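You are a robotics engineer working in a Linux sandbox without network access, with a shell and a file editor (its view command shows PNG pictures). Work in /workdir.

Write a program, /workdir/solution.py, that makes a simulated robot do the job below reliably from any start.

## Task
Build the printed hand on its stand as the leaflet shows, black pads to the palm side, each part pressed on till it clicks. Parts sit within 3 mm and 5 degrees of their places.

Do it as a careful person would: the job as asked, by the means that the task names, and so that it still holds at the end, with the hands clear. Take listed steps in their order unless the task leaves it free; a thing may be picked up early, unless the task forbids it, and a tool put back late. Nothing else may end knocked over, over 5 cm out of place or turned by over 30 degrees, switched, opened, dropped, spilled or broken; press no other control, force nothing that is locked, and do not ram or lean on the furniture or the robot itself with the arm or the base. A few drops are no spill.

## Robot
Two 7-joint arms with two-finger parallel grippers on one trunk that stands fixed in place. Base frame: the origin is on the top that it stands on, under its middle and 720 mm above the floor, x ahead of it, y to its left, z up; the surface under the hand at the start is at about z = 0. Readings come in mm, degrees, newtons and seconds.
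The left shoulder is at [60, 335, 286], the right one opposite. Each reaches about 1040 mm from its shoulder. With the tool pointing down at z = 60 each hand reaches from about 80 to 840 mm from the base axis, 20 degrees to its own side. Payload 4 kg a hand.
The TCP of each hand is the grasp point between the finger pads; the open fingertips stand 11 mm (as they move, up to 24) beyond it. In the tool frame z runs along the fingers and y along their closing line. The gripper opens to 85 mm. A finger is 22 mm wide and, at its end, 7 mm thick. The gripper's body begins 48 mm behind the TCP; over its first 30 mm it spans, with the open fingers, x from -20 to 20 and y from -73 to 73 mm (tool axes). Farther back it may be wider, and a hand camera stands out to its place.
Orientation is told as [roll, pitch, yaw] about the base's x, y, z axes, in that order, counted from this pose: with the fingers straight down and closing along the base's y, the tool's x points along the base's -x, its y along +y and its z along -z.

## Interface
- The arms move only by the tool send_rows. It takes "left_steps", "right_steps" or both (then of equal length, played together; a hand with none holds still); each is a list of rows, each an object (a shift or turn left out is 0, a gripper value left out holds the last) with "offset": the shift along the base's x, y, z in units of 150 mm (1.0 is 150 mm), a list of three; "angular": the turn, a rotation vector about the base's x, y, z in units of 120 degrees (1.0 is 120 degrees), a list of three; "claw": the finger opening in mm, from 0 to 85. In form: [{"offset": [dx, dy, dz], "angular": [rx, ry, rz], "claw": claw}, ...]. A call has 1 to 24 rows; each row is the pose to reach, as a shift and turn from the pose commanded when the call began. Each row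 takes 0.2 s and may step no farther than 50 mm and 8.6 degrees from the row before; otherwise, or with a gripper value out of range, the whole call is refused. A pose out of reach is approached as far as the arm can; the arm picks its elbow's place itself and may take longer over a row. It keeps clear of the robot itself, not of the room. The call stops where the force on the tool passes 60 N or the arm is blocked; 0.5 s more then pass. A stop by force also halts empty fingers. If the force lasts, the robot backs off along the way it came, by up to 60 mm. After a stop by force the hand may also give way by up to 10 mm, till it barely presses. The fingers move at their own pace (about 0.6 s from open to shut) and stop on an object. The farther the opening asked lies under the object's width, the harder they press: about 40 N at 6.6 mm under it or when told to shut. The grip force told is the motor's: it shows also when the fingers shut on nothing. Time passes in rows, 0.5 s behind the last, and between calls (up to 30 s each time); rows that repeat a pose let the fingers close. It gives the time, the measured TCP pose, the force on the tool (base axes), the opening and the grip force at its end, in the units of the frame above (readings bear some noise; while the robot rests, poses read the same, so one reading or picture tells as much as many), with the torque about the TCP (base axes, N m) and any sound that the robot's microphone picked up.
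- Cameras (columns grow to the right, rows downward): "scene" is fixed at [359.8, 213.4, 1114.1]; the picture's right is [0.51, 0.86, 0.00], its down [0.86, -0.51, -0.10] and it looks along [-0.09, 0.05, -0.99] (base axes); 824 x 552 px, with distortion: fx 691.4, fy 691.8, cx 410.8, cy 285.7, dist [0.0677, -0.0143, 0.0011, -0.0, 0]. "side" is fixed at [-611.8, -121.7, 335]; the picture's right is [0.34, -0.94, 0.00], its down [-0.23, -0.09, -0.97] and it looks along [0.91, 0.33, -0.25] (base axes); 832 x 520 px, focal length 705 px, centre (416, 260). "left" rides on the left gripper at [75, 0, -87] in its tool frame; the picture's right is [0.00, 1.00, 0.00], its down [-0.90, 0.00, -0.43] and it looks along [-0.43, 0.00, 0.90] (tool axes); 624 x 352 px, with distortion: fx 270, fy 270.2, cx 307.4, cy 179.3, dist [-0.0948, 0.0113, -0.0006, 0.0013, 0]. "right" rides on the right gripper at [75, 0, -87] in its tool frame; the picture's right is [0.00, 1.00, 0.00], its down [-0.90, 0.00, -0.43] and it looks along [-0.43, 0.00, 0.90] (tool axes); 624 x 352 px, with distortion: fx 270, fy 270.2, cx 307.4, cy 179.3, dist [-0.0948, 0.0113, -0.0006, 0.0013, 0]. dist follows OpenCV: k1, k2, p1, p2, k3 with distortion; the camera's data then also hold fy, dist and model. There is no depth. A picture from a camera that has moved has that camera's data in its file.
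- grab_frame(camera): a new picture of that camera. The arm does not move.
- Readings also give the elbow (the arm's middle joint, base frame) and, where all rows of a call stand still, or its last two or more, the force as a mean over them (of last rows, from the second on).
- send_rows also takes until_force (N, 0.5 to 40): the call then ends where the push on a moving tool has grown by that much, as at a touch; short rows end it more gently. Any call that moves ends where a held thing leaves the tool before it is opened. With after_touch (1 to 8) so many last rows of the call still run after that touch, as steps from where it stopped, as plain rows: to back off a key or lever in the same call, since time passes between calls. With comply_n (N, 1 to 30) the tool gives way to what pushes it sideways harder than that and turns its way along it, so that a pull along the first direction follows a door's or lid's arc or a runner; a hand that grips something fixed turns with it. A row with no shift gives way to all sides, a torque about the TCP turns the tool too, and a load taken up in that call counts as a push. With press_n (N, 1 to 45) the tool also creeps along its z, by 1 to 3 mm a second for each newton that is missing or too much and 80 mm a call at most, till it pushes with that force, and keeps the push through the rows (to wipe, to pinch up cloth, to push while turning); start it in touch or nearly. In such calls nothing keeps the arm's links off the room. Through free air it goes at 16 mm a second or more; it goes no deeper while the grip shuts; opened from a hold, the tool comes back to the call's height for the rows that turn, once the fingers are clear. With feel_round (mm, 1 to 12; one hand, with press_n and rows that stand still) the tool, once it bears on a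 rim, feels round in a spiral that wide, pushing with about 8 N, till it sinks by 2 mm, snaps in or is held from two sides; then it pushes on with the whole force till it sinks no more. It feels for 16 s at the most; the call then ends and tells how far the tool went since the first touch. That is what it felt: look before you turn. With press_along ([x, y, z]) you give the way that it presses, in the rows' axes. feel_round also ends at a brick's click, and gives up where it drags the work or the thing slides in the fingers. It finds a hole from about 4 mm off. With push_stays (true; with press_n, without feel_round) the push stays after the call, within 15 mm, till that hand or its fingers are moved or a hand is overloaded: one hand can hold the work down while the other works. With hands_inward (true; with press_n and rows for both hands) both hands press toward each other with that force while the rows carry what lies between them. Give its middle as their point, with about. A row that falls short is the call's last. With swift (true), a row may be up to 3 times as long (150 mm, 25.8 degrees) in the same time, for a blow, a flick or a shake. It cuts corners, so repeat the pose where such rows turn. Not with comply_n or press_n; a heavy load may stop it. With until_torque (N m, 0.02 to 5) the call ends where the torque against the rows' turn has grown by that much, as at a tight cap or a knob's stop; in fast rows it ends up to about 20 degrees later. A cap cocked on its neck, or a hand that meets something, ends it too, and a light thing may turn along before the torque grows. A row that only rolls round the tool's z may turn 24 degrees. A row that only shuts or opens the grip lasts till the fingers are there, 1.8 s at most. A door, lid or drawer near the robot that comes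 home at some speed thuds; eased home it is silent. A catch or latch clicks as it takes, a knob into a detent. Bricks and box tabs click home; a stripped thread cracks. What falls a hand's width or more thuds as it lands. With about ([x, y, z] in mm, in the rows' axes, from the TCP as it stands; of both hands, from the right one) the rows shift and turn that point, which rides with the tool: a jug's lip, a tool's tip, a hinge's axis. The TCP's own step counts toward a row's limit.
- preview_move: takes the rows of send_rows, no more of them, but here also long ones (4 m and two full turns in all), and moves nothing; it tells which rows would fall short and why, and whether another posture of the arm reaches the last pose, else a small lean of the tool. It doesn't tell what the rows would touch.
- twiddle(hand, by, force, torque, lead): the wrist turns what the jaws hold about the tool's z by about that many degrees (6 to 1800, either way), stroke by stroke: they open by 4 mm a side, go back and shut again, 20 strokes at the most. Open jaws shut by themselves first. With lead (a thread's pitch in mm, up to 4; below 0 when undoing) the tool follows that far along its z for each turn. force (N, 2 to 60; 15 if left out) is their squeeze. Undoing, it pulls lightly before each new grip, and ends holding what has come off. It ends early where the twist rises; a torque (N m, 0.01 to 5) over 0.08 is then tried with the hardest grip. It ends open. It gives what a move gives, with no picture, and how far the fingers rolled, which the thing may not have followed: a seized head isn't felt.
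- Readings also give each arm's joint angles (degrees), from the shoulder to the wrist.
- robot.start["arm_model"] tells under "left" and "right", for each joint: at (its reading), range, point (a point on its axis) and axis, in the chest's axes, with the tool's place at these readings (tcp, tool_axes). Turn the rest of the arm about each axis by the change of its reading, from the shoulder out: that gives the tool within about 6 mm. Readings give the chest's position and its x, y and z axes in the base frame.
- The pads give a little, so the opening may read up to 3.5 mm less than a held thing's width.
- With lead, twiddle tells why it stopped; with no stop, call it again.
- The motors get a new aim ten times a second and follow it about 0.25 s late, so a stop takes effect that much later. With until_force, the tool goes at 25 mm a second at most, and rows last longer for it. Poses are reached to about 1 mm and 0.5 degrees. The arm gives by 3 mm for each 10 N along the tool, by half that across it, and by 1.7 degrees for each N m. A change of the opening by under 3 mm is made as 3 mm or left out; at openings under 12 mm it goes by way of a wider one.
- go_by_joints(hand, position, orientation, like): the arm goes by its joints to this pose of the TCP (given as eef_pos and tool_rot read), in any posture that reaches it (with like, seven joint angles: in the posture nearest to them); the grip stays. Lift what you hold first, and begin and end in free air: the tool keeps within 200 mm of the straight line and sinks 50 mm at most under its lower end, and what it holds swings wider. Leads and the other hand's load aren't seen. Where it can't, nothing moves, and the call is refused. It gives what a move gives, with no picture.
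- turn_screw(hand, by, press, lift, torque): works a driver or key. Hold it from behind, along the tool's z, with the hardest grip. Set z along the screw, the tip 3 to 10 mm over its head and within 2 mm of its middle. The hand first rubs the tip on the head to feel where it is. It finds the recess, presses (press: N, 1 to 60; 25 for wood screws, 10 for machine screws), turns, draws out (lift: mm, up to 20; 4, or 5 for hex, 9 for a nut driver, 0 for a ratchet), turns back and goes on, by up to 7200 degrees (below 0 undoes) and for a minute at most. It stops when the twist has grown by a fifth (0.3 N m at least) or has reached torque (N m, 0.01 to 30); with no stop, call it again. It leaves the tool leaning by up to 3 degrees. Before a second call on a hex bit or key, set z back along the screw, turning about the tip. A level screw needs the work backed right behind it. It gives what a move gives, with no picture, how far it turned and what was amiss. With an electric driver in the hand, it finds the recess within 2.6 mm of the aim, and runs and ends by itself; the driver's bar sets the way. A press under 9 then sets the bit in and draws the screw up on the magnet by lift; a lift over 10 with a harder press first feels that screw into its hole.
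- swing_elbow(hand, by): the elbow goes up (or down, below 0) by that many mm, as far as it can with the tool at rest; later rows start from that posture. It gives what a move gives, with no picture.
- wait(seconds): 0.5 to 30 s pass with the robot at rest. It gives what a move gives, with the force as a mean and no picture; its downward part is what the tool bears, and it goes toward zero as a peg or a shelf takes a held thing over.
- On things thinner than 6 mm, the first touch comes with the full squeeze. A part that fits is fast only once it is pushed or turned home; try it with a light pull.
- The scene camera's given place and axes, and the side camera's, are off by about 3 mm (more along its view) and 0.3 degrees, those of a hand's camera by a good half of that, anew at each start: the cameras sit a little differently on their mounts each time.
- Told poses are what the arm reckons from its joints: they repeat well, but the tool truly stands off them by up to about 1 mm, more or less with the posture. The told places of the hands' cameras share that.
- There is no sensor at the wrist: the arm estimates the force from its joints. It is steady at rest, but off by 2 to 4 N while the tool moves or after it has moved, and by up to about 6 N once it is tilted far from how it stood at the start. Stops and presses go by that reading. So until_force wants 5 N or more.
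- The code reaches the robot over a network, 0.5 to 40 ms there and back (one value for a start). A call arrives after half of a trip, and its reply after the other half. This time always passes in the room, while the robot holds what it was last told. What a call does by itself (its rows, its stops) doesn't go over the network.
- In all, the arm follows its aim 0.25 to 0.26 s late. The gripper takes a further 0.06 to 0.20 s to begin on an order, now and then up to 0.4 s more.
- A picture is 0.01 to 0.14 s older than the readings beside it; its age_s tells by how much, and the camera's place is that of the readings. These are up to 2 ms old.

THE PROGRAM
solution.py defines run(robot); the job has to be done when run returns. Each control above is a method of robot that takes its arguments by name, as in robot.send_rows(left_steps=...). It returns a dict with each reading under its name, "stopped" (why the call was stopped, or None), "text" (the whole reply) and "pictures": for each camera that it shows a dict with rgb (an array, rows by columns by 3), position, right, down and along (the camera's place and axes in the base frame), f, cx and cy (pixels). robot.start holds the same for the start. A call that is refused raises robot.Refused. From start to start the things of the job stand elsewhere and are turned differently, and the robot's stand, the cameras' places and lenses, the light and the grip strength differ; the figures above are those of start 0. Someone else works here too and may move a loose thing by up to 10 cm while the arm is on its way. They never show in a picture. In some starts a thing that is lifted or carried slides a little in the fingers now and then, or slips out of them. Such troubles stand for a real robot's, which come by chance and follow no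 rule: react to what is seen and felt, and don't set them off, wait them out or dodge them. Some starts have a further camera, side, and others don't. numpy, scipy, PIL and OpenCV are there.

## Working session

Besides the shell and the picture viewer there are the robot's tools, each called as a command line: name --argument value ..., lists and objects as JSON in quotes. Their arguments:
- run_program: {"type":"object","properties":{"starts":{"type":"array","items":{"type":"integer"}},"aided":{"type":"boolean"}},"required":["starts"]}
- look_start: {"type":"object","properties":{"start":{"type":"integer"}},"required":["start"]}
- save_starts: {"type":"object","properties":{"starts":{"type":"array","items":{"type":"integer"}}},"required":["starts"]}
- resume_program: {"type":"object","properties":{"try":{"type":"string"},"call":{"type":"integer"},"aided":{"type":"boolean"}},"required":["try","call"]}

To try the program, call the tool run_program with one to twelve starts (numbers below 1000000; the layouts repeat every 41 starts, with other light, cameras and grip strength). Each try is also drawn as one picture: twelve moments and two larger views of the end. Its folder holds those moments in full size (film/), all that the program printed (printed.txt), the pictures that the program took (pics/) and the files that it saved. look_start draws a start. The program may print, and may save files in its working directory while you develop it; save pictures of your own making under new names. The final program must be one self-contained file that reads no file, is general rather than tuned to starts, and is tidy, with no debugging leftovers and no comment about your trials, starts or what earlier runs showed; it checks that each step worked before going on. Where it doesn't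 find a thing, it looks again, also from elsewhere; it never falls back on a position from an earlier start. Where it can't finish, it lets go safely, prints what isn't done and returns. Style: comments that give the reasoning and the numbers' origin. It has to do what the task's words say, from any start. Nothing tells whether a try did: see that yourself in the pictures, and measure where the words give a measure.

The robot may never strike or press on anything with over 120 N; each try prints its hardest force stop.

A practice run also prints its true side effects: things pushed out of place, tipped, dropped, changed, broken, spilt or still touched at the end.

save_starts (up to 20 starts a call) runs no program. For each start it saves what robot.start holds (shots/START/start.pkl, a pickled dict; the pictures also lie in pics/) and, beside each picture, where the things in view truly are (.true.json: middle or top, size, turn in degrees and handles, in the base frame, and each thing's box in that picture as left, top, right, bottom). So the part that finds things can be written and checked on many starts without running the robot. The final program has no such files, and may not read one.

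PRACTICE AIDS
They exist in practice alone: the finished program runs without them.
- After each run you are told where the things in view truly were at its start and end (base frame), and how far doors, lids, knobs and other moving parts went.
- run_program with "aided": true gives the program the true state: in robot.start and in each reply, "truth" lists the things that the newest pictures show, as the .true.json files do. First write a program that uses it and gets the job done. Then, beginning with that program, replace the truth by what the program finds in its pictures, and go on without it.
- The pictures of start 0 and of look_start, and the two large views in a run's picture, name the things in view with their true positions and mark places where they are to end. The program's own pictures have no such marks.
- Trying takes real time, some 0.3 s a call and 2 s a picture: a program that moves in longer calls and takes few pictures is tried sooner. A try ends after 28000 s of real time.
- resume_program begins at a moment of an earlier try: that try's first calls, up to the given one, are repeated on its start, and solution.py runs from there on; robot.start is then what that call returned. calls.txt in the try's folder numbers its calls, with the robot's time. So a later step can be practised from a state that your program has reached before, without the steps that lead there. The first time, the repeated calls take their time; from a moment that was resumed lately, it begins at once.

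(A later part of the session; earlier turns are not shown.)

```bash
cd /workdir && cat src/b_arm.py src/c_sight.py
```

```text
# ----------------------------------------------------------------------- arms

ROW_MM, ROW_DEGREES = 45.0, 8.2     # a little under what one row may step
JOINT_SPARE = np.array([8, 8, 8, 2.5, 8, 4, 8])     # the elbow's stop limits the near reach


class Arm:
    """One arm: its kinematics, and the calls that move it."""

    def __init__(self, robot, side):
        self.robot, self.side = robot, side
        model = robot.start["arm_model"][side]
        chest = shift(*robot.start["chest position"])
        chest[:3, :3] = np.transpose(robot.start["chest axes"])
        self.zero, self.limits = np.array(model["at"]), np.array(model["range"])
        self.points = moved(chest, model["point"])
        self.axes = unit(np.array(model["axis"]) @ chest[:3, :3].T)
        tool = shift(*model["tcp"])
        tool[:3, :3] = Rotation.from_matrix(np.transpose(model["tool_axes"])).as_matrix()
        self.tool = chest @ tool
        self.base = self.points[0] * (1, 1, 0)
        self.mount = np.eye(4)      # how the hand camera truly sits on its told place
        self.stand = None           # the stand where this arm's own readings put it
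        self.held, self.hold = None, None       # the part in the fingers; its pose in the tool
        self.sounds = []
        self.read(robot.start)
        self.aim = self.pose        # the pose last commanded, which rows count from
        self.camera = inverse(self.pose) @ camera_pose(robot.start["pictures"][side])

    def read(self, reply):
        self.pose = shift(*reply[self.side + "_eef_pos"])
        turned = Rotation.from_euler("xyz", reply[self.side + "_tool_rot"], degrees=True)
        self.pose[:3, :3] = turned.as_matrix() @ DOWN[:3, :3]
        self.joints = np.array(reply[self.side + "_joint angles"], float)
        self.opening = reply[self.side + "_grip_width"]
        if reply.get("heard"):
            self.sounds.append(str(reply["heard"]))

    # Kinematics, each for a stack of postures or poses at once.

    def forward(self, joints):
        """Tool poses, and a point on each joint's axis and its direction."""
        frames = np.tile(np.eye(4), (len(joints), 1, 1))
        points, axes = [], []
        for angle, point, axis in zip(np.radians(joints - self.zero).T, self.points, self.axes):
            points.append(frames[:, :3, :3] @ point + frames[:, :3, 3])
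            axes.append(frames[:, :3, :3] @ axis)
            step = np.tile(np.eye(4), (len(joints), 1, 1))
            step[:, :3, :3] = Rotation.from_rotvec(angle[:, None] * axis).as_matrix()
            step[:, :3, 3] = point - step[:, :3, :3] @ point
            frames = frames @ step
        return frames @ self.tool, np.stack(points, 1), np.stack(axes, 1)

    def follow(self, joints, goals, rounds=2):
        """The postures that rows lead to: the robot moves its joints as little as it can."""
        for turn in range(rounds + 1):
            tools, points, axes = self.forward(joints)
            # 300 mm count as much as one radian.
            miss = np.c_[(goals - tools)[:, :3, 3] / 300,
                         np.radians(spin_of(goals[:, :3, :3] @ tools[:, :3, :3].transpose(0, 2, 1)))]
            if turn == rounds:
                break
            slopes = np.concatenate([np.cross(axes, tools[:, None, :3, 3] - points) / 300, axes], 2)
            normal = slopes.transpose(0, 2, 1) @ slopes + 1e-4 * np.eye(6)
            change = np.degrees(slopes @ np.linalg.solve(normal, miss[..., None]))[..., 0]
            joints = joints + change / np.maximum(1, np.abs(change).max(1, keepdims=True) / 20)
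        inside = np.minimum(joints - self.limits[:, 0], self.limits[:, 1] - joints) > JOINT_SPARE
        # Under 18 degrees at the elbow the arm is all but stretched out.
        return joints, inside.all(1) & (length(miss) < 0.01) & (joints[:, 3] > 18)

    def polar(self, poses):
        """Poses as bearing, radius and height about the arm's base, wrist twist and lean (two)."""
        out = poses[:, :3, 3] - self.base
        bearing = np.degrees(np.arctan2(out[:, 1], out[:, 0]))
        axes = Rotation.from_euler("z", -bearing[:, None], degrees=True).as_matrix() @ poses[:, :3, :3]
        lean = (unit(np.cross([0, 0, -1], axes[:, :, 2]))
                * np.arccos(np.clip(-axes[:, 2, 2], -1, 1))[:, None])
        twist = yaw_of(Rotation.from_rotvec(-lean).as_matrix() @ axes)
        return np.c_[bearing, length(out[:, :2]), out[:, 2], twist, np.degrees(lean[:, :2])]

    def unpolar(self, polar):
        about = Rotation.from_euler("z", polar[:, :1], degrees=True)
        lean = Rotation.from_rotvec(np.c_[polar[:, 4:], 0 * polar[:, 0]], degrees=True)
        twist = Rotation.from_euler("z", polar[:, 3:4] + 180, degrees=True)
        poses = np.tile(np.eye(4), (len(polar), 1, 1))
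        poses[:, :3, :3] = (about * lean * twist).as_matrix() @ DOWN[:3, :3]
        poses[:, :3, 3] = self.base + about.apply(polar[:, [1, 1, 2]] * (1, 0, 1))
        return poses

    def posture(self, goals):
        """Elbow-up postures for these poses, and which of the poses are in reach."""
        polar = self.polar(goals)
        hand = self.axes[0, 2]      # the two arms count their joints as mirror images
        joints = np.tile([0.0, 25, 0, 95, 0, 60, 0], (len(goals), 1))
        joints[:, 0], joints[:, 6] = hand * polar[:, 0], hand * polar[:, 3]
        first = self.polar(self.forward(joints)[0])
        first[:, [0, 3]] = polar[:, [0, 3]]
        for share in np.linspace(0, 1, 7):
            joints, good = self.follow(joints, self.unpolar(first + share * (polar - first)),
                                       4 if share == 1 else 1)
        return joints, good & (np.abs(polar[:, [0, 3]]) < 167).all(1)

    def link_balls(self, joints):
        """Balls along the upper arm (clear of its own shoulder) and the forearm."""
        points = self.forward(joints)[1]
        shoulder, elbow, wrist = points[:, 1], points[:, 3], points[:, 5]
        middles = [shoulder + k * (elbow - shoulder) for k in (0.45, 0.6, 0.8, 1)]
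        middles += [elbow + k * (wrist - elbow) for k in (0.25, 0.5, 0.75, 1)]
        return np.stack(middles, 1), np.array([50, 50, 58, 74, 56, 46, 46, 56])

    def solids(self, skin, joints=None):
        """The moving links as obstacles, for the other arm or for a line of sight."""
        tools, points, _ = self.forward((self.joints if joints is None else joints)[None])
        tool, (shoulder, elbow, wrist) = tools[0], points[0, [1, 3, 5]]
        return [rod(shoulder, elbow, 64 + skin), rod(elbow, wrist, 58 + skin),
                rod(wrist, moved(tool, [(0, 0, -110)])[0], 42 + skin),
                box(tool, (-20, -73, -100), (20, 73, 24), skin),
                box(tool, (-58, -48, -172), (100, 48, -80), skin)]

    def pillar(self, skin):
        """The fixed column, its connector box behind, and the shoulder on top."""
        return [rod(self.base, self.base + (0, 0, 250), 47 + skin),
                box(shift(*self.base), (-68, -35, 0), (0, 35, 108), skin),
                rod(self.base + (0, 0, 265), self.base + (0, 0, 286), 68 + skin)]

    # Moving.

    def line(self, goal, start=None, step=ROW_MM):
        start = self.aim if start is None else start
        rows = max(length((goal - start)[:3, 3]) / step,
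                   length(spin_of(goal @ inverse(start))) / ROW_DEGREES, 1)
        return [between(start, goal, k) for k in np.linspace(0, 1, int(np.ceil(rows)) + 1)[1:]]

    def send(self, poses, opening=None, **options):
        """Runs through the poses, one a row. Tells why it ended early, if it did."""
        for first in range(0, len(poses), 24):
            rows = [{"offset": ((pose - self.aim)[:3, 3] / 150).tolist(),
                     "angular": (spin_of(pose @ inverse(self.aim)) / 120).tolist()}
                    for pose in poses[first:first + 24]]
            if opening is not None:
                rows[0]["claw"] = float(opening)
            reply = self.robot.send_rows(**{self.side + "_steps": rows}, **options)
            self.read(reply)
            ended = reply["stopped"] or next((key for key in reply if "out of reach" in key), None)
            last = poses[first:first + 24][-1]
            if ended or "press_n" in options:
                self.aim = self.pose
                return ended
            # Each move ends some 0.4 mm off by chance. Leaning a little towards the readings
            # averages that out, and with it what was lost of the aim at the last stop.
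            if last is not self.aim:
                self.aim = between(last, self.pose, 0.3)
        return None

    def move(self, poses, opening=None):
        ended = self.send(poses, opening)
        if ended:
            raise Setback(ended)

    def touch(self, goal, force, step=5):
        """Goes slowly towards the goal; tells whether it met something on the way."""
        ended = self.send(self.line(goal, step=step), until_force=force)
        if ended and "as much as was asked" not in ended:
            raise Setback(ended)
        return bool(ended)

    def press(self, force, seconds, **options):
        """Pushes straight down, whichever way the tool leans."""
        return self.send([self.aim] * round(seconds * 5), press_n=force, press_along=[0, 0, -1],
                         **options)

    def fingers(self, opening):
        self.send([self.aim], opening)

    def holding(self):
        """Fingers that are told to shut close up as soon as the part is gone."""
        return self.held is not None and self.opening > 5

    def clicked(self):
        return any("snap" in sound or "click" in sound for sound in self.sounds)

    def swing(self, pose, joints):
        """Goes by the joints, in halves where the robot would find the arc too wide or deep."""
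        postures = np.linspace(self.joints, joints, 9)
        tools = self.forward(postures)[0]
        places = tools[:, :3, 3]
        if (length(places - np.linspace(places[0], places[-1], 9)).max() > 160
                or places[:, 2].min() < places[[0, -1], 2].min() - 35):
            self.swing(tools[4], postures[4])
            return self.swing(pose, joints)
        turned = Rotation.from_matrix((pose @ DOWN)[:3, :3]).as_euler("xyz", degrees=True)
        reply = self.robot.go_by_joints(hand=self.side, position=pose[:3, 3].tolist(),
                                        orientation=turned.tolist(), like=joints.tolist())
        self.read(reply)
        self.aim = self.pose
        if reply["stopped"]:
            raise Setback(reply["stopped"])
        self.aim = between(pose, self.pose, 0.3)
# ---------------------------------------------------------------------- sight

# Each colour's hue once the bench is balanced to grey, and how far off it may be seen.
HUES = {"red": (3, 14), "orange": (22, 13), "yellow": (44, 15), "green": (116, 32),
        "blue": (221, 28)}


class View:
    """A picture, its camera, and the moving things (blinds) that stood in its way."""

    def __init__(self, picture, blinds=(), arm=None):
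        self.blinds, self.arm = list(blinds), arm
        self.told = camera_pose(picture)
        self.focal = np.array([picture["f"], picture.get("fy", picture["f"])], float)
        self.centre = np.array([picture["cx"], picture["cy"]], float)
        self.dist = np.array(picture.get("dist", np.zeros(5)), float)
        rgb = np.asarray(picture["rgb"], np.float32)
        some = rgb[::4, ::4].reshape(-1, 3) + 1
        some = some[some.mean(1) >= np.percentile(some.mean(1), 35)]
        # Most of any picture is grey bench or white robot, which tells the colour cast.
        self.rgb = cv2.GaussianBlur(rgb / np.median(some / some.mean(1)[:, None], 0), (0, 0), 0.7)
        self.size = np.array(rgb.shape[1::-1])
        self.channels = {}

    @property
    def pose(self):
        return self.told @ self.arm.mount if self.arm else self.told

    @property
    def exact(self):
        """Whether it is from a hand camera that has been calibrated."""
        return self.arm is not None and self.arm.stand is not None

    def channel(self, colour):
        """How much of that colour each pixel has. It mixes linearly, so blur moves no edge."""
        if colour not in self.channels:
            if colour in HUES:
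                hue, saturation, value = cv2.split(cv2.cvtColor(self.rgb, cv2.COLOR_RGB2HSV))
                near = np.clip((HUES[colour][1] - np.abs(wrap(hue - HUES[colour][0]))) / 6, 0, 1)
                self.channels[colour] = saturation * value * near
            else:
                self.channels[colour] = self.rgb.mean(2)
        return self.channels[colour]

    def pixels(self, points, pose=None):
        """Where points in the base frame show, for the camera as it stood or at `pose`."""
        seen = moved(inverse(self.pose if pose is None else pose), points)
        x, y = np.moveaxis(seen[..., :2] / np.maximum(seen[..., 2:], 1), -1, 0)
        k1, k2, p1, p2, k3 = self.dist
        r = np.minimum(x * x + y * y, 2.6)      # the lens model only holds inside the picture
        gain = 1 + r * (k1 + r * (k2 + r * k3)) + np.clip(2 * (p1 * y + p2 * x), -0.1, 0.1)
        return np.stack([x * gain + p2 * r, y * gain + p1 * r], -1) * self.focal + self.centre

    def on_level(self, pixel, z):
        """The point at that height that shows at the pixel."""
        plain = ((np.array(pixel, float) - self.centre) / self.focal)[None, None]
        way = self.pose[:3, :3] @ np.r_[cv2.undistortPoints(plain, np.eye(3), self.dist).ravel(), 1]
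        return self.pose[:3, 3] + way * (z - self.pose[2, 3]) / min(way[2], -1e-3)

    def scale(self, points):
        """Pixels to the mm there."""
        return self.focal[0] / np.maximum((points - self.pose[:3, 3]) @ self.pose[:3, 2], 1)

    def resolves(self, points):
        """Whether a fingertip there would show large enough, and steeply enough to be placed."""
        steep = unit(self.pose[:3, 3] - points)[..., 2]
        return (steep > 0.4) & (steep * self.scale(points) > 0.3)

    def frames(self, pixels, border=3):
        return ((pixels > border) & (pixels < self.size - 1 - border)).all(-1)

    def shows(self, points, solids=()):
        return (self.frames(self.pixels(points))
                & ~screened(points, self.pose[:3, 3], self.blinds + list(solids)))


def sample(image, pixels):
    return map_coordinates(image, np.moveaxis(pixels[..., ::-1], -1, 0), order=1, mode="nearest")


def hull(pixels):
    """The indices of a convex outline, closed, and the outward normals of its sides."""
    loop = cv2.convexHull(pixels.astype(np.float32), returnPoints=False).ravel()
    loop = np.r_[loop, loop[0]]
    return loop, unit(np.diff(pixels[loop], axis=0))[:, ::-1] * (1, -1)


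def faces(piece, pose, eye):
    towards = moved(inverse(pose), [eye])[0] - piece.corners.mean(0)
    return piece.facing is None or unit(towards) @ piece.facing > 0.2


def rim(view, camera, pieces, pose):
    """Points along a thing's outlines in a view, the outward normals there, and the signs."""
    points, normals, signs = [np.zeros((0, 3))], [np.zeros((0, 2))], [np.zeros(0)]
    for piece in pieces:
        if not faces(piece, pose, camera[:3, 3]):
            continue
        pixels = view.pixels(moved(pose, piece.corners), camera)
        loop, outward = hull(pixels)
        run = np.r_[0, np.cumsum(length(np.diff(pixels[loop], axis=0)))]
        at = np.arange(1, run[-1], max(2, run[-1] / 160))
        along = np.transpose([np.interp(at, run, axis) for axis in piece.corners[loop].T])
        spots = view.pixels(moved(pose, along), camera)
        keep = np.ones(len(at), bool)
        for other in piece.hidden:
            if faces(other, pose, camera[:3, 3]):
                cover = view.pixels(moved(pose, other.corners), camera)
                edge, out = hull(cover)
                keep &= ((spots[:, None] - cover[edge[1:]]) * out).sum(2).max(1) > 2
        points.append(along[keep])
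        normals.append(outward[np.searchsorted(run, at[keep]) - 1])
        signs.append(np.full(keep.sum(), piece.sign))
    return np.vstack(points), np.vstack(normals), np.concatenate(signs)


def edges(image, pixels, normals, signs, reach):
    """How far along each normal the picture has its edge, and whether it has one at all."""
    steps = np.arange(-np.ceil(reach) - 1.5, np.ceil(reach) + 1.6, 0.5)
    profile = sample(image, pixels[:, None] + steps[:, None] * normals[:, None])
    drop = profile[:, :-4] + profile[:, 1:-3] - profile[:, 3:-1] - profile[:, 4:]
    drop = drop * signs[:, None] / 3
    before, here, after = drop[:, :-2], drop[:, 1:-1], drop[:, 2:]
    steps = steps[3:-3]
    peaks = here * (here >= before) * (here > after) * np.exp(-(steps / reach) ** 2)
    best = np.arange(len(pixels)), peaks.argmax(1)
    bend = np.minimum(before[best] - 2 * here[best] + after[best], -1e-6)
    offsets = steps[best[1]] + np.clip(0.25 * (before[best] - after[best]) / bend, -0.25, 0.25)
    return offsets, peaks[best] > 1.1       # grey levels a pixel; the grain gives under one


def nudge(change):
    return shift(*change[:3]) @ spin(change[3:6])


Fit = namedtuple("Fit", "pose mount missed")    # missed: the share of the outline without an edge


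def fit(views, colour, pieces, pose, spread, reaches, solids=(), mount_spread=(0,) * 6):
    """Moves a thing's outlines onto the edges in the views.

    The spreads tell how far the thing (along and about its own axes) and the camera on its
    mount may well be off; each round looks for edges within the next of `reaches` pixels.
    """
    spread = np.r_[spread, mount_spread].astype(float)
    change, steps = np.zeros(12), np.eye(12)[spread > 0] * 0.01

    def placed(change):
        return pose @ nudge((change * spread)[:6]), nudge((change * spread)[6:])

    for reach in reaches:
        matches, looked = [], 0
        thing, mount = placed(change)
        for view in views:
            points, normals, signs = rim(view, view.pose @ mount, pieces, thing)
            pixels = view.pixels(moved(thing, points), view.pose @ mount)
            offsets, found = edges(view.channel(colour), pixels, normals, signs, reach)
            shown = view.shows(moved(thing, points), solids)
            looked, keep = looked + shown.sum(), shown & found
            matches.append((view, points[keep], normals[keep],
                            (pixels + offsets[:, None] * normals)[keep]))

        def gaps(change):
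            thing, mount = placed(change)
            return np.concatenate(
                [((view.pixels(moved(thing, points), view.pose @ mount) - edge) * normals).sum(1)
                 for view, points, normals, edge in matches])

        gap, step = gaps(change), np.zeros(len(steps))
        slopes = np.transpose([(gaps(change + little) - gap) * 100 for little in steps])
        for _ in range(4):
            # Wrong edges get little weight. Neighbouring points err together, so each one
            # counts as good to a whole pixel only.
            weighted = slopes.T / (1 + ((gap + slopes @ step) / (0.35 * reach)) ** 2)
            step = -np.linalg.solve(weighted @ slopes + np.eye(len(steps)),
                                    weighted @ gap + change[spread > 0])
        change[spread > 0] += step
    # Ten more points count as missed, so that a mere glimpse proves nothing.
    return Fit(*placed(change), 1 - (np.abs(gap + slopes @ step) < 1.3).sum() / (looked + 10))


def bright_rectangles(view, piece, area, solids=()):
    """Poses at which a level, rectangular piece best meets edges on all four of its sides.

    `area` holds the corners of the ground to search. Places before or behind the solids are
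    left out. The yaw is found modulo 180.
    """
    grain, (half_x, half_y, z) = 2.5, piece.corners.max(0)
    x, y = np.meshgrid(*(np.arange(a, b, grain) for a, b in zip(area.min(0)[:2], area.max(0)[:2])))
    level = np.dstack([x, y, np.full_like(x, z)])
    image = cv2.GaussianBlur(np.log(sample(view.channel("white"), view.pixels(level)) + 15), (0, 0), 0.8)
    eye, few = view.pose[:3, 3], level[::6, ::6]
    beyond = eye + (few - eye) * eye[2] / (eye[2] - z)
    shown = view.shows(beyond.reshape(-1, 3), solids).reshape(few.shape[:2]).astype(np.uint8)
    slopes, yaws = np.dstack(np.gradient(image)[::-1]), np.arange(-180, 0, 5)
    patch = np.dstack(np.meshgrid(*[np.arange(-33, 34) * grain] * 2))
    scores = np.zeros((len(yaws),) + x.shape, np.float32)
    for score, yaw in zip(scores, yaws):
        axes = flat(yaw=yaw)[:2, :2].T.astype(np.float32)
        for (out, along), half, span in ((axes, half_x, half_y), (axes[::-1], half_y, half_x)):
            sides = np.exp(-((np.abs(patch @ out) - half) / 2) ** 2) * (np.abs(patch @ along) < span - 2)
            # Any step of 10 % in brightness counts fully, so a few harsh edges don't win.
            score -= cv2.filter2D(np.tanh(slopes @ out / 0.02), -1, sides * np.sign(patch @ out) / sides.sum())
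    best = scores.max(0) / 2 * cv2.resize(shown, x.shape[::-1], interpolation=cv2.INTER_NEAREST)
    # Three sides of four, as at the end of any bright bar, would score 0.75.
    peaks = np.argwhere((best == cv2.dilate(best, np.ones((13, 13)))) & (best > 0.8))
    return [flat(x[j, i], y[j, i], yaws[scores[:, j, i].argmax()])
            for j, i in peaks[np.argsort(-best[tuple(peaks.T)])][:3]]


def on_ground(pose, mm, degrees):
    """The spread of a thing that can only slide and turn on the bench."""
    up = np.round(np.abs(pose[2, :3]))
    return np.r_[mm * (1 - up), degrees * up]


def find_stand(view):
    """The stand is a black block on a pale plate, somewhere before the robot."""
    for pose in bright_rectangles(view, STAND[0], corners((0, 780), (-720, 720), [0])):
        best = fit([view], "white", STAND, pose, on_ground(pose, 6, 4), (5, 3, 2))
        block, *plate = sample(view.channel("white"), view.pixels(
            moved(best.pose, [(0, 0, SEAT_HEIGHT), (-52, 0, 6), (52, 0, 6)])))
        if block < 0.5 * min(plate):
            return best.pose
    return None


def find_leaflet(views, stand, solids):
    """The leaflet is a white board behind the stand: brighter inside its rim than outside."""
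    tries = stand @ np.array([flat(*place) for place in itertools.product(
        range(-220, 221, 11), range(160, 361, 9), range(-27, 28, 3))])
    border = np.array([side for k in np.linspace(-0.9, 0.9, 9)
                       for side in ((k, -1, 0), (k, 1, 0), (-1, k, 0), (1, k, 0))])
    scores = 0
    for view in views:
        inner, outer = (view.pixels(moved(tries @ BOARD, border * BOARD_HALF + mm * np.trunc(border)))
                        for mm in (-7, 7))
        image = np.log(view.channel("white") + 15)
        step = np.clip(sample(image, inner) - sample(image, outer) - 0.08, -0.1, 0.2)
        scores = scores + (step * view.frames(inner) * view.frames(outer)).sum(1)
    pieces = [Piece(moved(BOARD, corners((-1, 1), (-1, 1), [0]) * BOARD_HALF), 1)]
    return fit(views, "white", pieces, tries[scores.argmax()], (15, 15, 0, 0, 0, 4), (8, 5, 4), solids)


# A patch of one colour: its convex outline, middle and area, and a cut-out (1 on it, 0 off it).
Blob = namedtuple("Blob", "view outline pixel area origin share", defaults=[None] * 5)


def middle_of(pixels):
    sums = cv2.moments(cv2.convexHull(pixels.astype(np.float32)))
    return np.array([sums["m10"], sums["m01"]]) / max(sums["m00"], 1)


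def blobs(view, colour):
    amount = view.channel(colour)
    # The parts' saturation is 0.6 to 0.95; that of floor and walls stays under 0.4.
    mask = (amount > 9) & (amount > 0.42 * view.rgb.max(2))
    count, labels, stats, _ = cv2.connectedComponentsWithStats(mask.astype(np.uint8))
    # Measured against the colour close by, a shaded face counts as fully as a lit one.
    share = np.clip(amount / (0.7 * np.maximum(cv2.dilate(amount, np.ones((7, 7))), 16)), 0, 1)
    for label in range(1, count):
        left, top, width, height, area = stats[label]
        x, y = max(left - 30, 0), max(top - 30, 0)
        window = np.s_[y:top + height + 30, x:left + width + 30]
        own = (labels[window] == label).astype(np.uint8)
        # A part's side can lie in deep shadow, but its top is always lit.
        if area >= 25 and (amount[window] * own).max() > 22:
            outline = (cv2.convexHull(cv2.findNonZero(own)) + (x, y)).astype(np.float32)
            yield Blob(view, outline, middle_of(outline), area, np.array([x, y]),
                       share[window] * cv2.dilate(own, np.ones((7, 7))))


def covers(blob, point):
    """Whether the point shows on the blob, give or take what the camera's place is off by."""
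    inside = cv2.pointPolygonTest(blob.outline, blob.view.pixels([point])[0].tolist(), True)
    return inside / blob.view.scale(point) > (-2 if blob.view.exact else -9)


def misfit(blob, pieces, pose):
    """By what share of its area a blob differs from how a part would look at that pose."""
    drawn = np.zeros(np.array(blob.share.shape) * 2, np.uint8)
    pieces = [piece for piece in pieces if faces(piece, pose, blob.view.pose[:3, 3])]
    outlines = [blob.view.pixels(moved(pose, piece.corners)) for piece in pieces]
    # Each view is off by up to 2 mm with the arm's posture; that much of a shift is free.
    free = 2 * blob.view.scale(pose[:3, 3])
    origin = blob.origin - np.clip(blob.pixel - middle_of(np.vstack(outlines)), -free, free)
    for piece, pixels in zip(pieces, outlines):
        fine = np.round(np.clip((pixels - origin) * 2 + 0.5, -999, 999) * 16).astype(np.int32)
        cv2.fillConvexPoly(drawn, cv2.convexHull(fine), 255 * (piece.sign > 0), shift=4)
    drawn = cv2.GaussianBlur(cv2.resize(drawn, blob.share.shape[::-1]), (0, 0), 1.4)
    # The 200 pixels added make a small, far blob count for less.
    return ((np.minimum(drawn / np.float32(0.75 * 255), 1) - blob.share) ** 2).sum() / (blob.area + 200)


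Guess = namedtuple("Guess", "cost part pose costs")     # the cost is the mean of the views' costs


def guess_part(colour, parts, seen, lying):
    """Which of the parts the blobs may show, and at which pose: the best guess first."""
    def judged(part, pieces, pose):
        costs = np.array([misfit(blob, pieces, pose) for blob in seen])
        return Guess(costs.mean(), part, pose, costs)

    rough = []
    for part, quarter in itertools.product(parts, range(4 if lying else 1)):
        middle = np.mean([blob.view.on_level(blob.pixel, HALF if lying else part.middle[2])
                          for blob in seen], 0)
        poses = [shift(*middle) @ flat(yaw=90 * quarter + yaw) @ spin([90 * lying, 0, 0])
                 @ shift(*-part.middle) for yaw in range(0, 90, 15)]
        bare = [piece for piece in part.pieces if piece.sign > 0]
        rough.append(min((judged(part, bare, pose) for pose in poses), key=BY_COST))
    guesses = []
    for (_, part, pose, _), quarter in itertools.product(sorted(rough, key=BY_COST)[:2 + lying], range(4)):
        pose = pose @ flat(yaw=90 * quarter)
        pose = fit([blob.view for blob in seen], colour, part.pieces, pose,
                   on_ground(pose, 3, 10), (5, 3, 2)).pose
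        guesses.append(judged(part, part.pieces, pose))
    return sorted(guesses, key=BY_COST)


def guess_palm(views, pose, solids):
    """The palm fitted either way round; the cost is the share of its outline that is missed."""
    fits = [fit(views, "white", PALM.pieces, pose @ flat(yaw=yaw), on_ground(pose, 6, 5),
                (9, 5, 3, 2), solids) for yaw in (0, 180)]
    return sorted((Guess(each.missed, PALM, each.pose, np.array([each.missed])) for each in fits), key=BY_COST)


def find_palm(view, area, solids):
    """The palm's top is a bright bar, with a lower one at its end for the thumb."""
    for pose in bright_rectangles(view, PALM.pieces[0], area, solids):
        best = guess_palm([view], pose, solids)[0]
        if best.cost < 0.25:
            return best.pose
    return None


def find_held(view, part, tool, hold):
    """Where a part in the fingers is now, or None if the picture doesn't tell.

    The jaws shade its sides, so only its ends count. One picture can't tell a slide along the
    line of sight; the part is taken to have gone the way its weight pulls.
    """
    view.blinds = [box(tool @ flat(yaw=yaw), (-12, part.width / 2 - 3.5, -30), (12, 30, 60))
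                   for yaw in (0, 180) if part is not PALM]
    pinch = tool @ shift(z=PAD_MIDDLE)
    fits = []
    for turn, drop in itertools.product((0, 12, -12, 24, -24), (0, 4, 8, 12)):
        pose = shift(z=-drop) @ pinch @ spin([0, turn, 0]) @ inverse(pinch) @ tool @ hold
        best = fit([view], part.colour, part.pieces, pose, part.play, (7, 4, 3, 2))
        fits.append((best.missed + abs(turn) / 80 + drop / 150, best.pose))
        if best.missed < 0.35:
            break
    missed, pose = min(fits, key=lambda each: each[0])
    global _M; _M = missed, len(fits)
    return pose if missed < 0.6 else None
```

```bash
cd /workdir && cat src/d_bench.py src/e_plan.py
```

```text
# ---------------------------------------------------------------------- bench

class Thing:
    """A loose part on the bench, as far as it is known."""

    def __init__(self, colour, pose, part=None):
        self.colour, self.pose, self.part = colour, pose, part
        self.sure = False       # whether its kind, place and pad side are settled
        self.seen = []          # its blobs in the hand cameras' pictures
        self.eyes = []          # where it has been looked at from

    def middle(self):
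        return moved(self.pose, [self.part.middle if self.part else (0, 0, 18)])[0]

    def standing(self):
        return self.pose[2, 2] > 0.9

    def solids(self, skin):
        if self.sure:
            return self.part.solids(self.pose, skin)
        if self.part is PALM:
            return [box(self.pose, (-75, -13, 0), (75, 13, PALM.height), 3 * skin)]
        if self.part:
            return self.part.solids(self.pose, 3 * skin)
        return [box(self.pose, (-9, -9, 0), (9, 9, 46), 5 * skin)]

    def extent(self):
        if self.part is PALM:
            return moved(self.pose, corners((-47, 0, 47), (-13, 13), [Palm.TOP]))
        return moved(self.pose, corners((-9, 9), (-9, 9), (2, 18, self.part.height if self.part else 42)))

    def identify(self, blob, parts, solids=()):
        """Weighs a new sight of it with the last three, or alone: it may have been nudged since."""
        for seen in [self.seen[-3:] + [blob]] + [[blob]] * bool(self.seen):
            if self.part is PALM:
                guesses = guess_palm([each.view for each in seen], self.pose, solids)
            else:
                guesses = guess_part(self.colour, parts, seen, False)
                if guesses[0].cost > 0.06:
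                    guesses = sorted(guesses + guess_part(self.colour, parts, seen, True), key=BY_COST)
            best = guesses[0]
            if best.cost < (0.3 if self.part is PALM else 0.15):
                # For each rival, one view at least must tell plainly against it. A pad that is
                # seen at all squarely covers 10 to 30 % of a part; chance makes up to 3 %.
                margin = min(((guess.costs - best.costs).max() for guess in guesses if guess.part is not best.part
                              or length(spin_of(guess.pose @ inverse(best.pose))) > 40), default=1)
                self.part, self.pose, self.seen = best.part, best.pose, seen
                self.sure = len(seen) > 1 and margin > 0.055
                self.dbg = best.cost, margin
                return True
        return False


class Bench:
    """What stands where, kept up to date from every picture."""

    def __init__(self, robot):
        self.robot = robot
        self.arms = [Arm(robot, side) for side in ("left", "right")]
        self.stand = self.leaflet = None
        self.things, self.built = [], []
        self.unseen = np.zeros((0, 3))      # where a missing part could still be

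    def other(self, arm):
        return self.arms[arm is self.arms[0]]

    def find(self, part):
        return next((thing for thing in self.things if thing.sure and thing.part is part), None)

    def coloured(self, colour):
        return [thing for thing in self.things if thing.colour == colour]

    def loose(self, colour):
        taken = self.built + [arm.held for arm in self.arms]
        return [part for part in PARTS if part.colour == colour and part not in taken]

    def solids(self, spare, skip=(), stand=None):
        """All but the moving arms. With spare = 1 each is grown by how ill its place is known."""
        stand = self.stand if stand is None else stand
        solids = trunk_solids(6 * spare) + stand_solids(stand, spare)
        solids += leaflet_solids(self.leaflet, 9 * spare)
        for arm in self.arms:
            solids += arm.pillar(6 * spare)
        for part in self.built:
            solids += part.solids(stand @ part.seat, 0.5 * spare)
        for thing in self.things:
            solids += thing.solids(1.5 * spare) if thing not in skip else []
        return solids

    def grid(self, pitch, z, inset=0):
        return moved(self.stand, corners(*(np.arange(low + inset, high - inset, pitch)
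                                           for low, high in zip(TABLE_LOW, TABLE_HIGH)), [z]))

    def picture(self, arm=None):
        """A new view from that arm's camera, or else from the fixed one."""
        name = arm.side if arm else "scene"
        blinds = [solid for each in self.arms if each is not arm for solid in each.solids(0)]
        if arm:
            blinds += finger_solids(arm.pose, arm.opening) + arm.solids(0)[:1]
        for each in self.arms:
            blinds += each.held.solids(each.pose @ each.hold, 8) if each.held else []
        return View(self.robot.grab_frame(camera=name)["pictures"][name], blinds, arm)

    def look(self, arm=None):
        view = self.picture(arm)
        self.take_in(view)
        return view

    def take_in(self, view):
        self.take_in_palm(view)
        for colour in HUES:
            self.take_in_colour(view, colour)
        around = [view.shows(self.unseen + way, self.solids(0))
                  for way in corners((-15, 15), (-15, 15), [0])]
        self.unseen = self.unseen[~(np.all(around, 0) & view.resolves(self.unseen))]

    def take_in_palm(self, view):
        if not self.loose("white"):
            return
        thing = next((thing for thing in self.things if thing.part is PALM), None)
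        if not thing:
            pose = find_palm(view, self.grid(100, 0, 40), self.solids(0))
            if pose is None:
                return
            thing = Thing("white", pose, PALM)
            self.things.append(thing)
        solids = self.solids(0, [thing])
        if view.exact and not thing.sure and view.shows(thing.extent(), solids).all():
            thing.eyes.append(view.pose[:3, 3])
            if not thing.identify(Blob(view), [PALM], solids):
                self.things.remove(thing)

    def take_in_colour(self, view, colour):
        """Forgets what is no longer there, notes what is new, and examines what shows whole."""
        parts, found = self.loose(colour), list(blobs(view, colour))
        screens = self.solids(0.5, self.coloured(colour))
        for thing in self.coloured(colour):
            if not parts or (view.shows(thing.extent(), screens).all() and view.resolves(thing.middle())
                             and not any(covers(blob, thing.middle()) for blob in found)):
                self.things.remove(thing)
        for blob in sorted(found, key=lambda blob: -blob.area) if parts else []:
            if any(covers(blob, moved(self.stand @ part.seat, [part.middle])[0])
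                   for part in self.built if part.colour == colour):
                continue
            owners = [thing for thing in self.coloured(colour) if covers(blob, thing.middle())]
            owners = owners or self.note(blob, colour)
            if not (owners and view.exact and view.resolves(owners[0].middle())
                    and view.shows(owners[0].extent(), screens).all()):
                continue
            for thing in owners:
                thing.eyes.append(view.pose[:3, 3])
            # Rough sightings may well be of one and the same thing.
            thing = max(owners, key=lambda thing: len(thing.seen))
            if (not thing.sure and sum(bool(each.seen) for each in owners) < 2
                    and thing.identify(blob, parts)):
                self.settle_twins(thing, owners)

    def note(self, blob, colour):
        """Makes a new thing of a blob, unless it is a glimpse of something known."""
        view = blob.view
        spot = view.on_level(blob.pixel, 18)
        at = moved(inverse(self.stand), [spot])[0, :2]
        known = [solid for thing in self.coloured(colour) for solid in thing.solids(4 if thing.sure else 1)]
        known += leaflet_solids(self.leaflet, 4) + trunk_solids(4)
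        known += [solid for part in self.built for solid in part.solids(self.stand @ part.seat, 8)]
        # The smallest part shows 300 square mm; a third of it may do.
        if ((TABLE_LOW < at).all() and (at < TABLE_HIGH).all() and blob.area > 100 * view.scale(spot) ** 2
                and view.resolves(spot) and view.shows([spot], known)[0]):
            self.things.append(Thing(colour, shift(*spot[:2])))
            return self.things[-1:]
        return []

    def settle_twins(self, thing, owners):
        """No two things stand on one spot, and there is only one of each part."""
        for other in self.coloured(thing.colour):
            if other is thing:
                continue
            if other in owners or length(other.middle() - thing.middle()) < 16:
                self.things.remove(other)
            elif thing.sure and other.sure and other.part is thing.part:
                other.sure, other.seen, other.eyes = False, [], []
# ------------------------------------------------------------------- planning

BACK_OFF = 55.0     # the hand comes and goes this far along its own axis: more than a link's height
WIDE = 85.0         # fingers wide open, out of their camera's way

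Way = namedtuple("Way", "cost arm grip opening")


def backed_off(tool, mm=BACK_OFF):
    return tool @ shift(z=-mm)


def clear_of_bench(tool):
    """The tool raised, if need be, till the fingers' lowest corner is 3 mm over the bench."""
    lowest = moved(tool, corners((-11, 11), (-17, 17), [24]))[:, 2].min()
    return shift(z=max(0, 3 - lowest)) @ tool


class Planner:
    """Finds poses and routes that keep the arms, and what they hold, clear of everything."""

    def __init__(self, bench):
        self.bench = bench
        self.rests = {}
        self.trails = {arm.side: [] for arm in bench.arms}      # waypoints that have served lately
        self.chance = np.random.default_rng(0)

    def obstacles(self, arm, skip=None, resting=True):
        """The other arm counts as at rest, since it goes there before this one works."""
        other = self.bench.other(arm)
        joints = self.rests[other][1] if resting else None
        return (self.bench.solids(1, [skip], arm.stand) + wall_solids(self.bench.stand)
                + other.solids(20, joints))

    @staticmethod
    def hand_room(tools, opening, solids):
        balls = gripper_balls(opening)
        places = moved(tools, balls[:, :3])
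        return (np.minimum(distance(places, solids), 4 * places[..., 2] - 3 * balls[:, 3])
                - balls[:, 3]).min(-1)

    @staticmethod
    def load_room(poses, part, solids):
        balls = part.balls()
        return (distance(moved(poses, balls[:, :3]), solids) - balls[:, 3]).min(-1)

    @staticmethod
    def link_room(arm, joints, solids):
        places, radii = arm.link_balls(joints)
        return (distance(places, solids) - radii).min(-1) - 8

    def room(self, arm, tools, opening, solids, back=0):
        """The least gap round arm and hand at each pose and on the way back from it."""
        room = self.hand_room(tools, opening, solids)
        for mm in np.linspace(0, back, 5)[1:] if back else []:
            free = room > 0
            room[free] = np.minimum(room[free], self.hand_room(backed_off(tools[free], mm), opening, solids))
        for mm in {0, back}:
            free = room > 0
            if free.any():
                joints, good = arm.posture(backed_off(tools[free], mm))
                room[free] = np.where(good, np.minimum(room[free], self.link_room(arm, joints, solids)), -1)
        return room

    # Routes.

    def choose_rest(self, arm):
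        """High up and drawn in, as far from the stand and the other arm as the walls allow."""
        outward = np.sign(arm.base[1])
        poses = arm.unpolar(np.array([(outward * bearing, radius, 340, 0, 0, 0) for radius in (240, 300)
                                      for bearing in range(-50, 71, 10)], float))
        solids = wall_solids(self.bench.stand) + trunk_solids(20)
        # It has to get there, so the first bearing that is blocked ends the choice.
        free = self.room(arm, poses, WIDE, solids).reshape(2, -1) > 25
        blocked = np.maximum.accumulate(~free & np.maximum.accumulate(free, 1), 1)
        merit = outward * arm.polar(poses)[:, 0] + 0.1 * arm.polar(poses)[:, 1]
        pose = poses[np.argmax(merit + 1000 * (free & ~blocked).ravel())]
        self.rests[arm] = pose, arm.posture(pose[None])[0][0]

    def route(self, arm, goal, solids, care=1.0):
        """The quickest clear chain of joint moves to the goal, as poses and postures; or None.

        Rows would let the elbow wander off on long ways, so these go by the joints.
        """
        ends = np.array([arm.aim, goal])
        poses = np.vstack([ends, self.waypoints(arm, ends, 0 if care == 1 else 250)])
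        joints, good = arm.posture(poses)
        good &= (self.hand_room(poses, arm.opening, solids) > 3) & (self.link_room(arm, joints, solids) > 0)
        good[:2], joints[0] = True, arm.joints
        poses, joints = poses[good], joints[good]
        balls = gripper_balls(arm.opening)
        if arm.held:
            load = arm.held.balls()
            balls = np.vstack([balls, np.c_[moved(arm.hold, load[:, :3]), load[:, 3]]])

        def gaps(tools, postures):
            places = moved(tools, balls[:, :3])
            # Staying 56 mm up clears any link, wherever it may have been moved to.
            return np.transpose([(distance(places, solids) - balls[:, 3]).min(1),
                                 (places[..., 2] - balls[:, 3]).min(1) - 50,
                                 self.link_room(arm, postures, solids)])

        at_ends = np.minimum(gaps(ends, joints[:2]) - 2, 3)
        slip = (ends - arm.forward(joints[:2])[0])[:, :3, 3]    # what the arm's model is off by

        def clear(i, j):
            postures = np.linspace(joints[i], joints[j], int(costs[i, j] / 1.5))
            tools = arm.forward(postures)[0]
            tools[:, :3, 3] += np.linspace(*(slip[k] if k < 2 else np.zeros(3) for k in (i, j)), len(tools))
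            # Near its ends a route may be as tight as they are; elsewhere it keeps 15 mm more.
            away = length(tools[:, None, :3, 3] - ends[:, :3, 3])[..., None]
            return (gaps(tools, postures) > np.minimum((at_ends + 0.1 * care * away).min(1), (15 * care, 6, 5 * care))).all()

        costs = np.abs(joints[:, None] - joints).max(2) + 20    # a stop takes as long as 20 degrees
        costs[costs > (np.inf if care == 1 else 110)] = 0       # a maze is crossed in short legs
        checked = set()
        for _ in range(int(300 / care)):
            before = dijkstra(costs, indices=0, return_predecessors=True)[1]
            if before[1] < 0:
                break
            chain = [1]
            while chain[0]:
                chain.insert(0, before[chain[0]])
            for leg in zip(chain, chain[1:]):
                if leg not in checked and not clear(*leg):
                    costs[leg] = costs[leg[::-1]] = 0
                    break
                checked.add(leg)
            else:
                self.trails[arm.side] = self.trails[arm.side][-24:] + list(poses[chain[:-1]])
                return [(poses[k], joints[k]) for k in chain[1:]]
        return self.route(arm, goal, solids, 0.3) if care == 1 else None

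    def can_carry(self, thing, way, goal):
        """Whether there will be a route to the goal once the thing is lifted."""
        solids = self.obstacles(way.arm, thing)
        arm = copy.copy(way.arm)
        arm.aim = backed_off(thing.pose @ way.grip.tool)
        arm.joints, arm.opening = arm.posture(arm.aim[None])[0][0], thing.part.width
        arm.held, arm.hold = thing.part, inverse(way.grip.tool)
        return self.route(arm, goal, solids) is not None

    def waypoints(self, arm, ends, scattered):
        """Poses behind and above both ends and between them, and so many more by chance."""
        first, last = arm.polar(ends)
        points = [arm.polar(np.array([*backed_off(ends, 50), *backed_off(ends, 110), *self.trails[arm.side]]))]
        for end, far in ((first, last), (last, first), ((first + last) / 2,) * 2):
            points.append([(end[0], radius, end[2] + rise, *turned)
                           for rise in (45, 110, 200, 290) if end[2] + rise < 480
                           for radius in {end[1], max(end[1] - 90, 240), 280, min(end[1] + 90, 460)}
                           for turned in {tuple(end[3:]), (far[3], 0, 0)}])
        points.append(np.linspace(first, last, scattered) + self.chance.normal(
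            (0, 0, 80, 0, 0, 0), (12, 90, 80, 50, 12, 12), (scattered, 6)))
        return arm.unpolar(np.vstack([each for each in points if len(each)]))

    # Places to look from.

    def viewpoints(self, arm, targets, lowest):
        """Tool poses, drawn by chance, whose camera has one of the targets in its picture."""
        count, draw = 500, self.chance.uniform
        poses = np.tile(np.eye(4), (count, 1, 1))
        pitch = self.chance.choice([0, 0, 0, 15, 30, -15], count)
        poses[:, :3, :3] = Rotation.from_euler("ZY", np.c_[draw(-180, 180, count), -pitch],
                                               degrees=True).as_matrix() @ DOWN[:3, :3]
        cameras = poses @ arm.camera
        rays = np.c_[draw(-0.95, 0.95, count), draw(-0.45, 0.4, count), np.ones(count)]
        rays = (cameras[:, :3, :3] @ rays[..., None])[..., 0]
        targets = targets[self.chance.integers(len(targets), size=count)]
        drop = lowest + 220 * draw(0, 1, count) ** 2 + cameras[:, 2, 3] - targets[:, 2]
        poses[:, :3, 3] = targets + rays * (drop / rays[:, 2])[:, None] - cameras[:, :3, 3]
        return poses[rays[:, 2] < -0.45]

    def best_views(self, lens, spots, worth, lowest, last_arm):
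        """Arms and poses to look from, the best first.

        Each of `spots` is a set of points that must all show; worth(eyes) tells what it would
        bring to see each spot from each eye.
        """
        choices = []
        for arm in self.bench.arms:
            tools = self.viewpoints(arm, np.array([points.mean(0) for points, _ in spots]), lowest)
            cameras = tools @ arm.camera
            gains = worth(cameras[:, :3, 3]).astype(float)
            for k, (points, _) in enumerate(spots):
                hidden = screened(moved(inverse(tools), points).reshape(-1, 3), arm.camera[:3, 3],
                                  finger_solids(np.eye(4), WIDE - 6))
                gains[:, k] *= (lens[arm].frames(lens[arm].pixels(points, cameras), 14).all(1)
                                & ~hidden.reshape(len(tools), -1).any(1))
            effort = np.abs(arm.polar(tools) - arm.polar(arm.aim[None])) @ (5, 1, 1, 2, 3, 3)
            gains /= (1 + effort / 1500 + 0.7 * (arm is not last_arm))[:, None]
            best = np.argsort(-gains.sum(1))[:250]
            best = best[self.room(arm, tools[best], WIDE, self.obstacles(arm)) > 15][:40]
            for i in best:
                gain = sum(gains[i, k] for k, (points, solids) in enumerate(spots)
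                           if gains[i, k] and not screened(points, cameras[i, :3, 3], solids).any())
                if gain > 0:
                    choices.append((gain, arm, tools[i]))
        return [choice[1:] for choice in sorted(choices, key=lambda choice: -choice[0])]

    # Grips.

    def can_seat(self, arm, part, grip):
        if arm.stand is None or not grip.direct:
            return False
        tool = arm.stand @ part.seat @ grip.tool
        tools = np.array([shift(z=z) @ tool for z in np.linspace(0, part.hover, 4)])
        return (self.room(arm, tools, part.width + 12, self.obstacles(arm)) > 0).all()

    def ways_to_lift(self, thing):
        """Every arm, grip and opening that can take the thing where it is, the best first."""
        part, ways = thing.part, []
        tools = np.array([clear_of_bench(thing.pose @ grip.tool) for grip in part.grips])
        # The fingers must close level, and the hand come from above.
        usable = np.flatnonzero((np.abs(tools[:, 2, 1]) < 0.2) & (tools[:, 2, 2] < -0.45))
        for arm, gap in itertools.product(self.bench.arms, (17, 10)):
            rooms = self.room(arm, tools[usable], part.width + gap, self.obstacles(arm, thing), BACK_OFF)
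            for k, room in zip(usable[rooms > 0], rooms[rooms > 0]):
                grip = part.grips[k]._replace(tool=inverse(thing.pose) @ tools[k])
                cost = abs(grip.lean) + 40 * (grip.skew > 0) + 6 * max(0, 8 - room) + 15 * (gap < 12)
                ways.append(Way(cost, arm, grip, part.width + gap))
        return sorted(ways, key=BY_COST)

    def direct_ways(self, thing, ways, last_arm):
        """Those of the ways that also serve to press the part on, with their travel counted in."""
        direct = []
        for way in ways:
            if thing.standing() and self.can_seat(way.arm, thing.part, way.grip):
                stops = way.arm.polar(np.array([way.arm.aim, thing.pose @ way.grip.tool,
                                                way.arm.stand @ thing.part.seat @ way.grip.tool]))
                effort = (np.abs(np.diff(stops[:, 3])).sum() / 20 + 12 * (way.arm is not last_arm)
                          + np.maximum(np.abs(stops[1:, 3]) - 140, 0).sum())
                direct.append(way._replace(cost=way.cost + effort))
        return sorted(direct, key=BY_COST)

    def stopovers(self, thing, ways, keep_off=None):
        """Ways to lift the thing, each with a free spot to stand it on for a direct grip."""
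        bench, part = self.bench, thing.part
        spots = bench.grid(35, 20, 70)
        free = distance(spots, bench.solids(1, [thing]))
        effort = length(spots - thing.middle()) + 0.5 * length(spots - bench.stand[:3, 3])
        effort += 6 * np.maximum(80 - free, 0) + 5 * np.maximum(140 - spots[:, 0], 0)   # before the mast
        if keep_off is not None:
            effort += 10 * np.maximum(150 - length(spots - keep_off), 0)
        spots = spots[np.argsort(np.where(free > (85 if part is PALM else 35), effort, np.inf))]
        for batch in (spots[:25], spots[25:100:2], spots[100:300:4]):
            poses = np.array([flat(x, y, yaw) for x, y, _ in batch for yaw in range(0, 360, 30)])
            then = np.full(len(poses), -1.0)
            for arm, grip in itertools.product(bench.arms, part.grips):
                if grip.lean == 0 and self.can_seat(arm, part, grip):
                    # A spot must still serve when the part ends up a little off it.
                    inward = shift(*15 * unit(arm.base - batch.mean(0) * (1, 1, 0)))
                    then = np.maximum(then, np.minimum(*(
                        self.room(arm, off @ poses @ grip.tool, part.width + 17,
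                                  self.obstacles(arm, thing), BACK_OFF) for off in (np.eye(4), inward))))
            poses = poses[then > 5]
            for way in ways[:12] if len(poses) else []:
                tools = poses @ way.grip.tool
                rooms = self.room(way.arm, tools, way.opening, self.obstacles(way.arm, thing), BACK_OFF)
                change = way.arm.polar(tools) - way.arm.polar((thing.pose @ way.grip.tool)[None])
                costs = np.abs(change) @ (6, 1, 0, 2, 4, 4) + 20 * np.maximum(6 - rooms, 0)
                if rooms.max() > 0:
                    yield way, poses[np.where(rooms > 0, costs, np.inf).argmin()]
```

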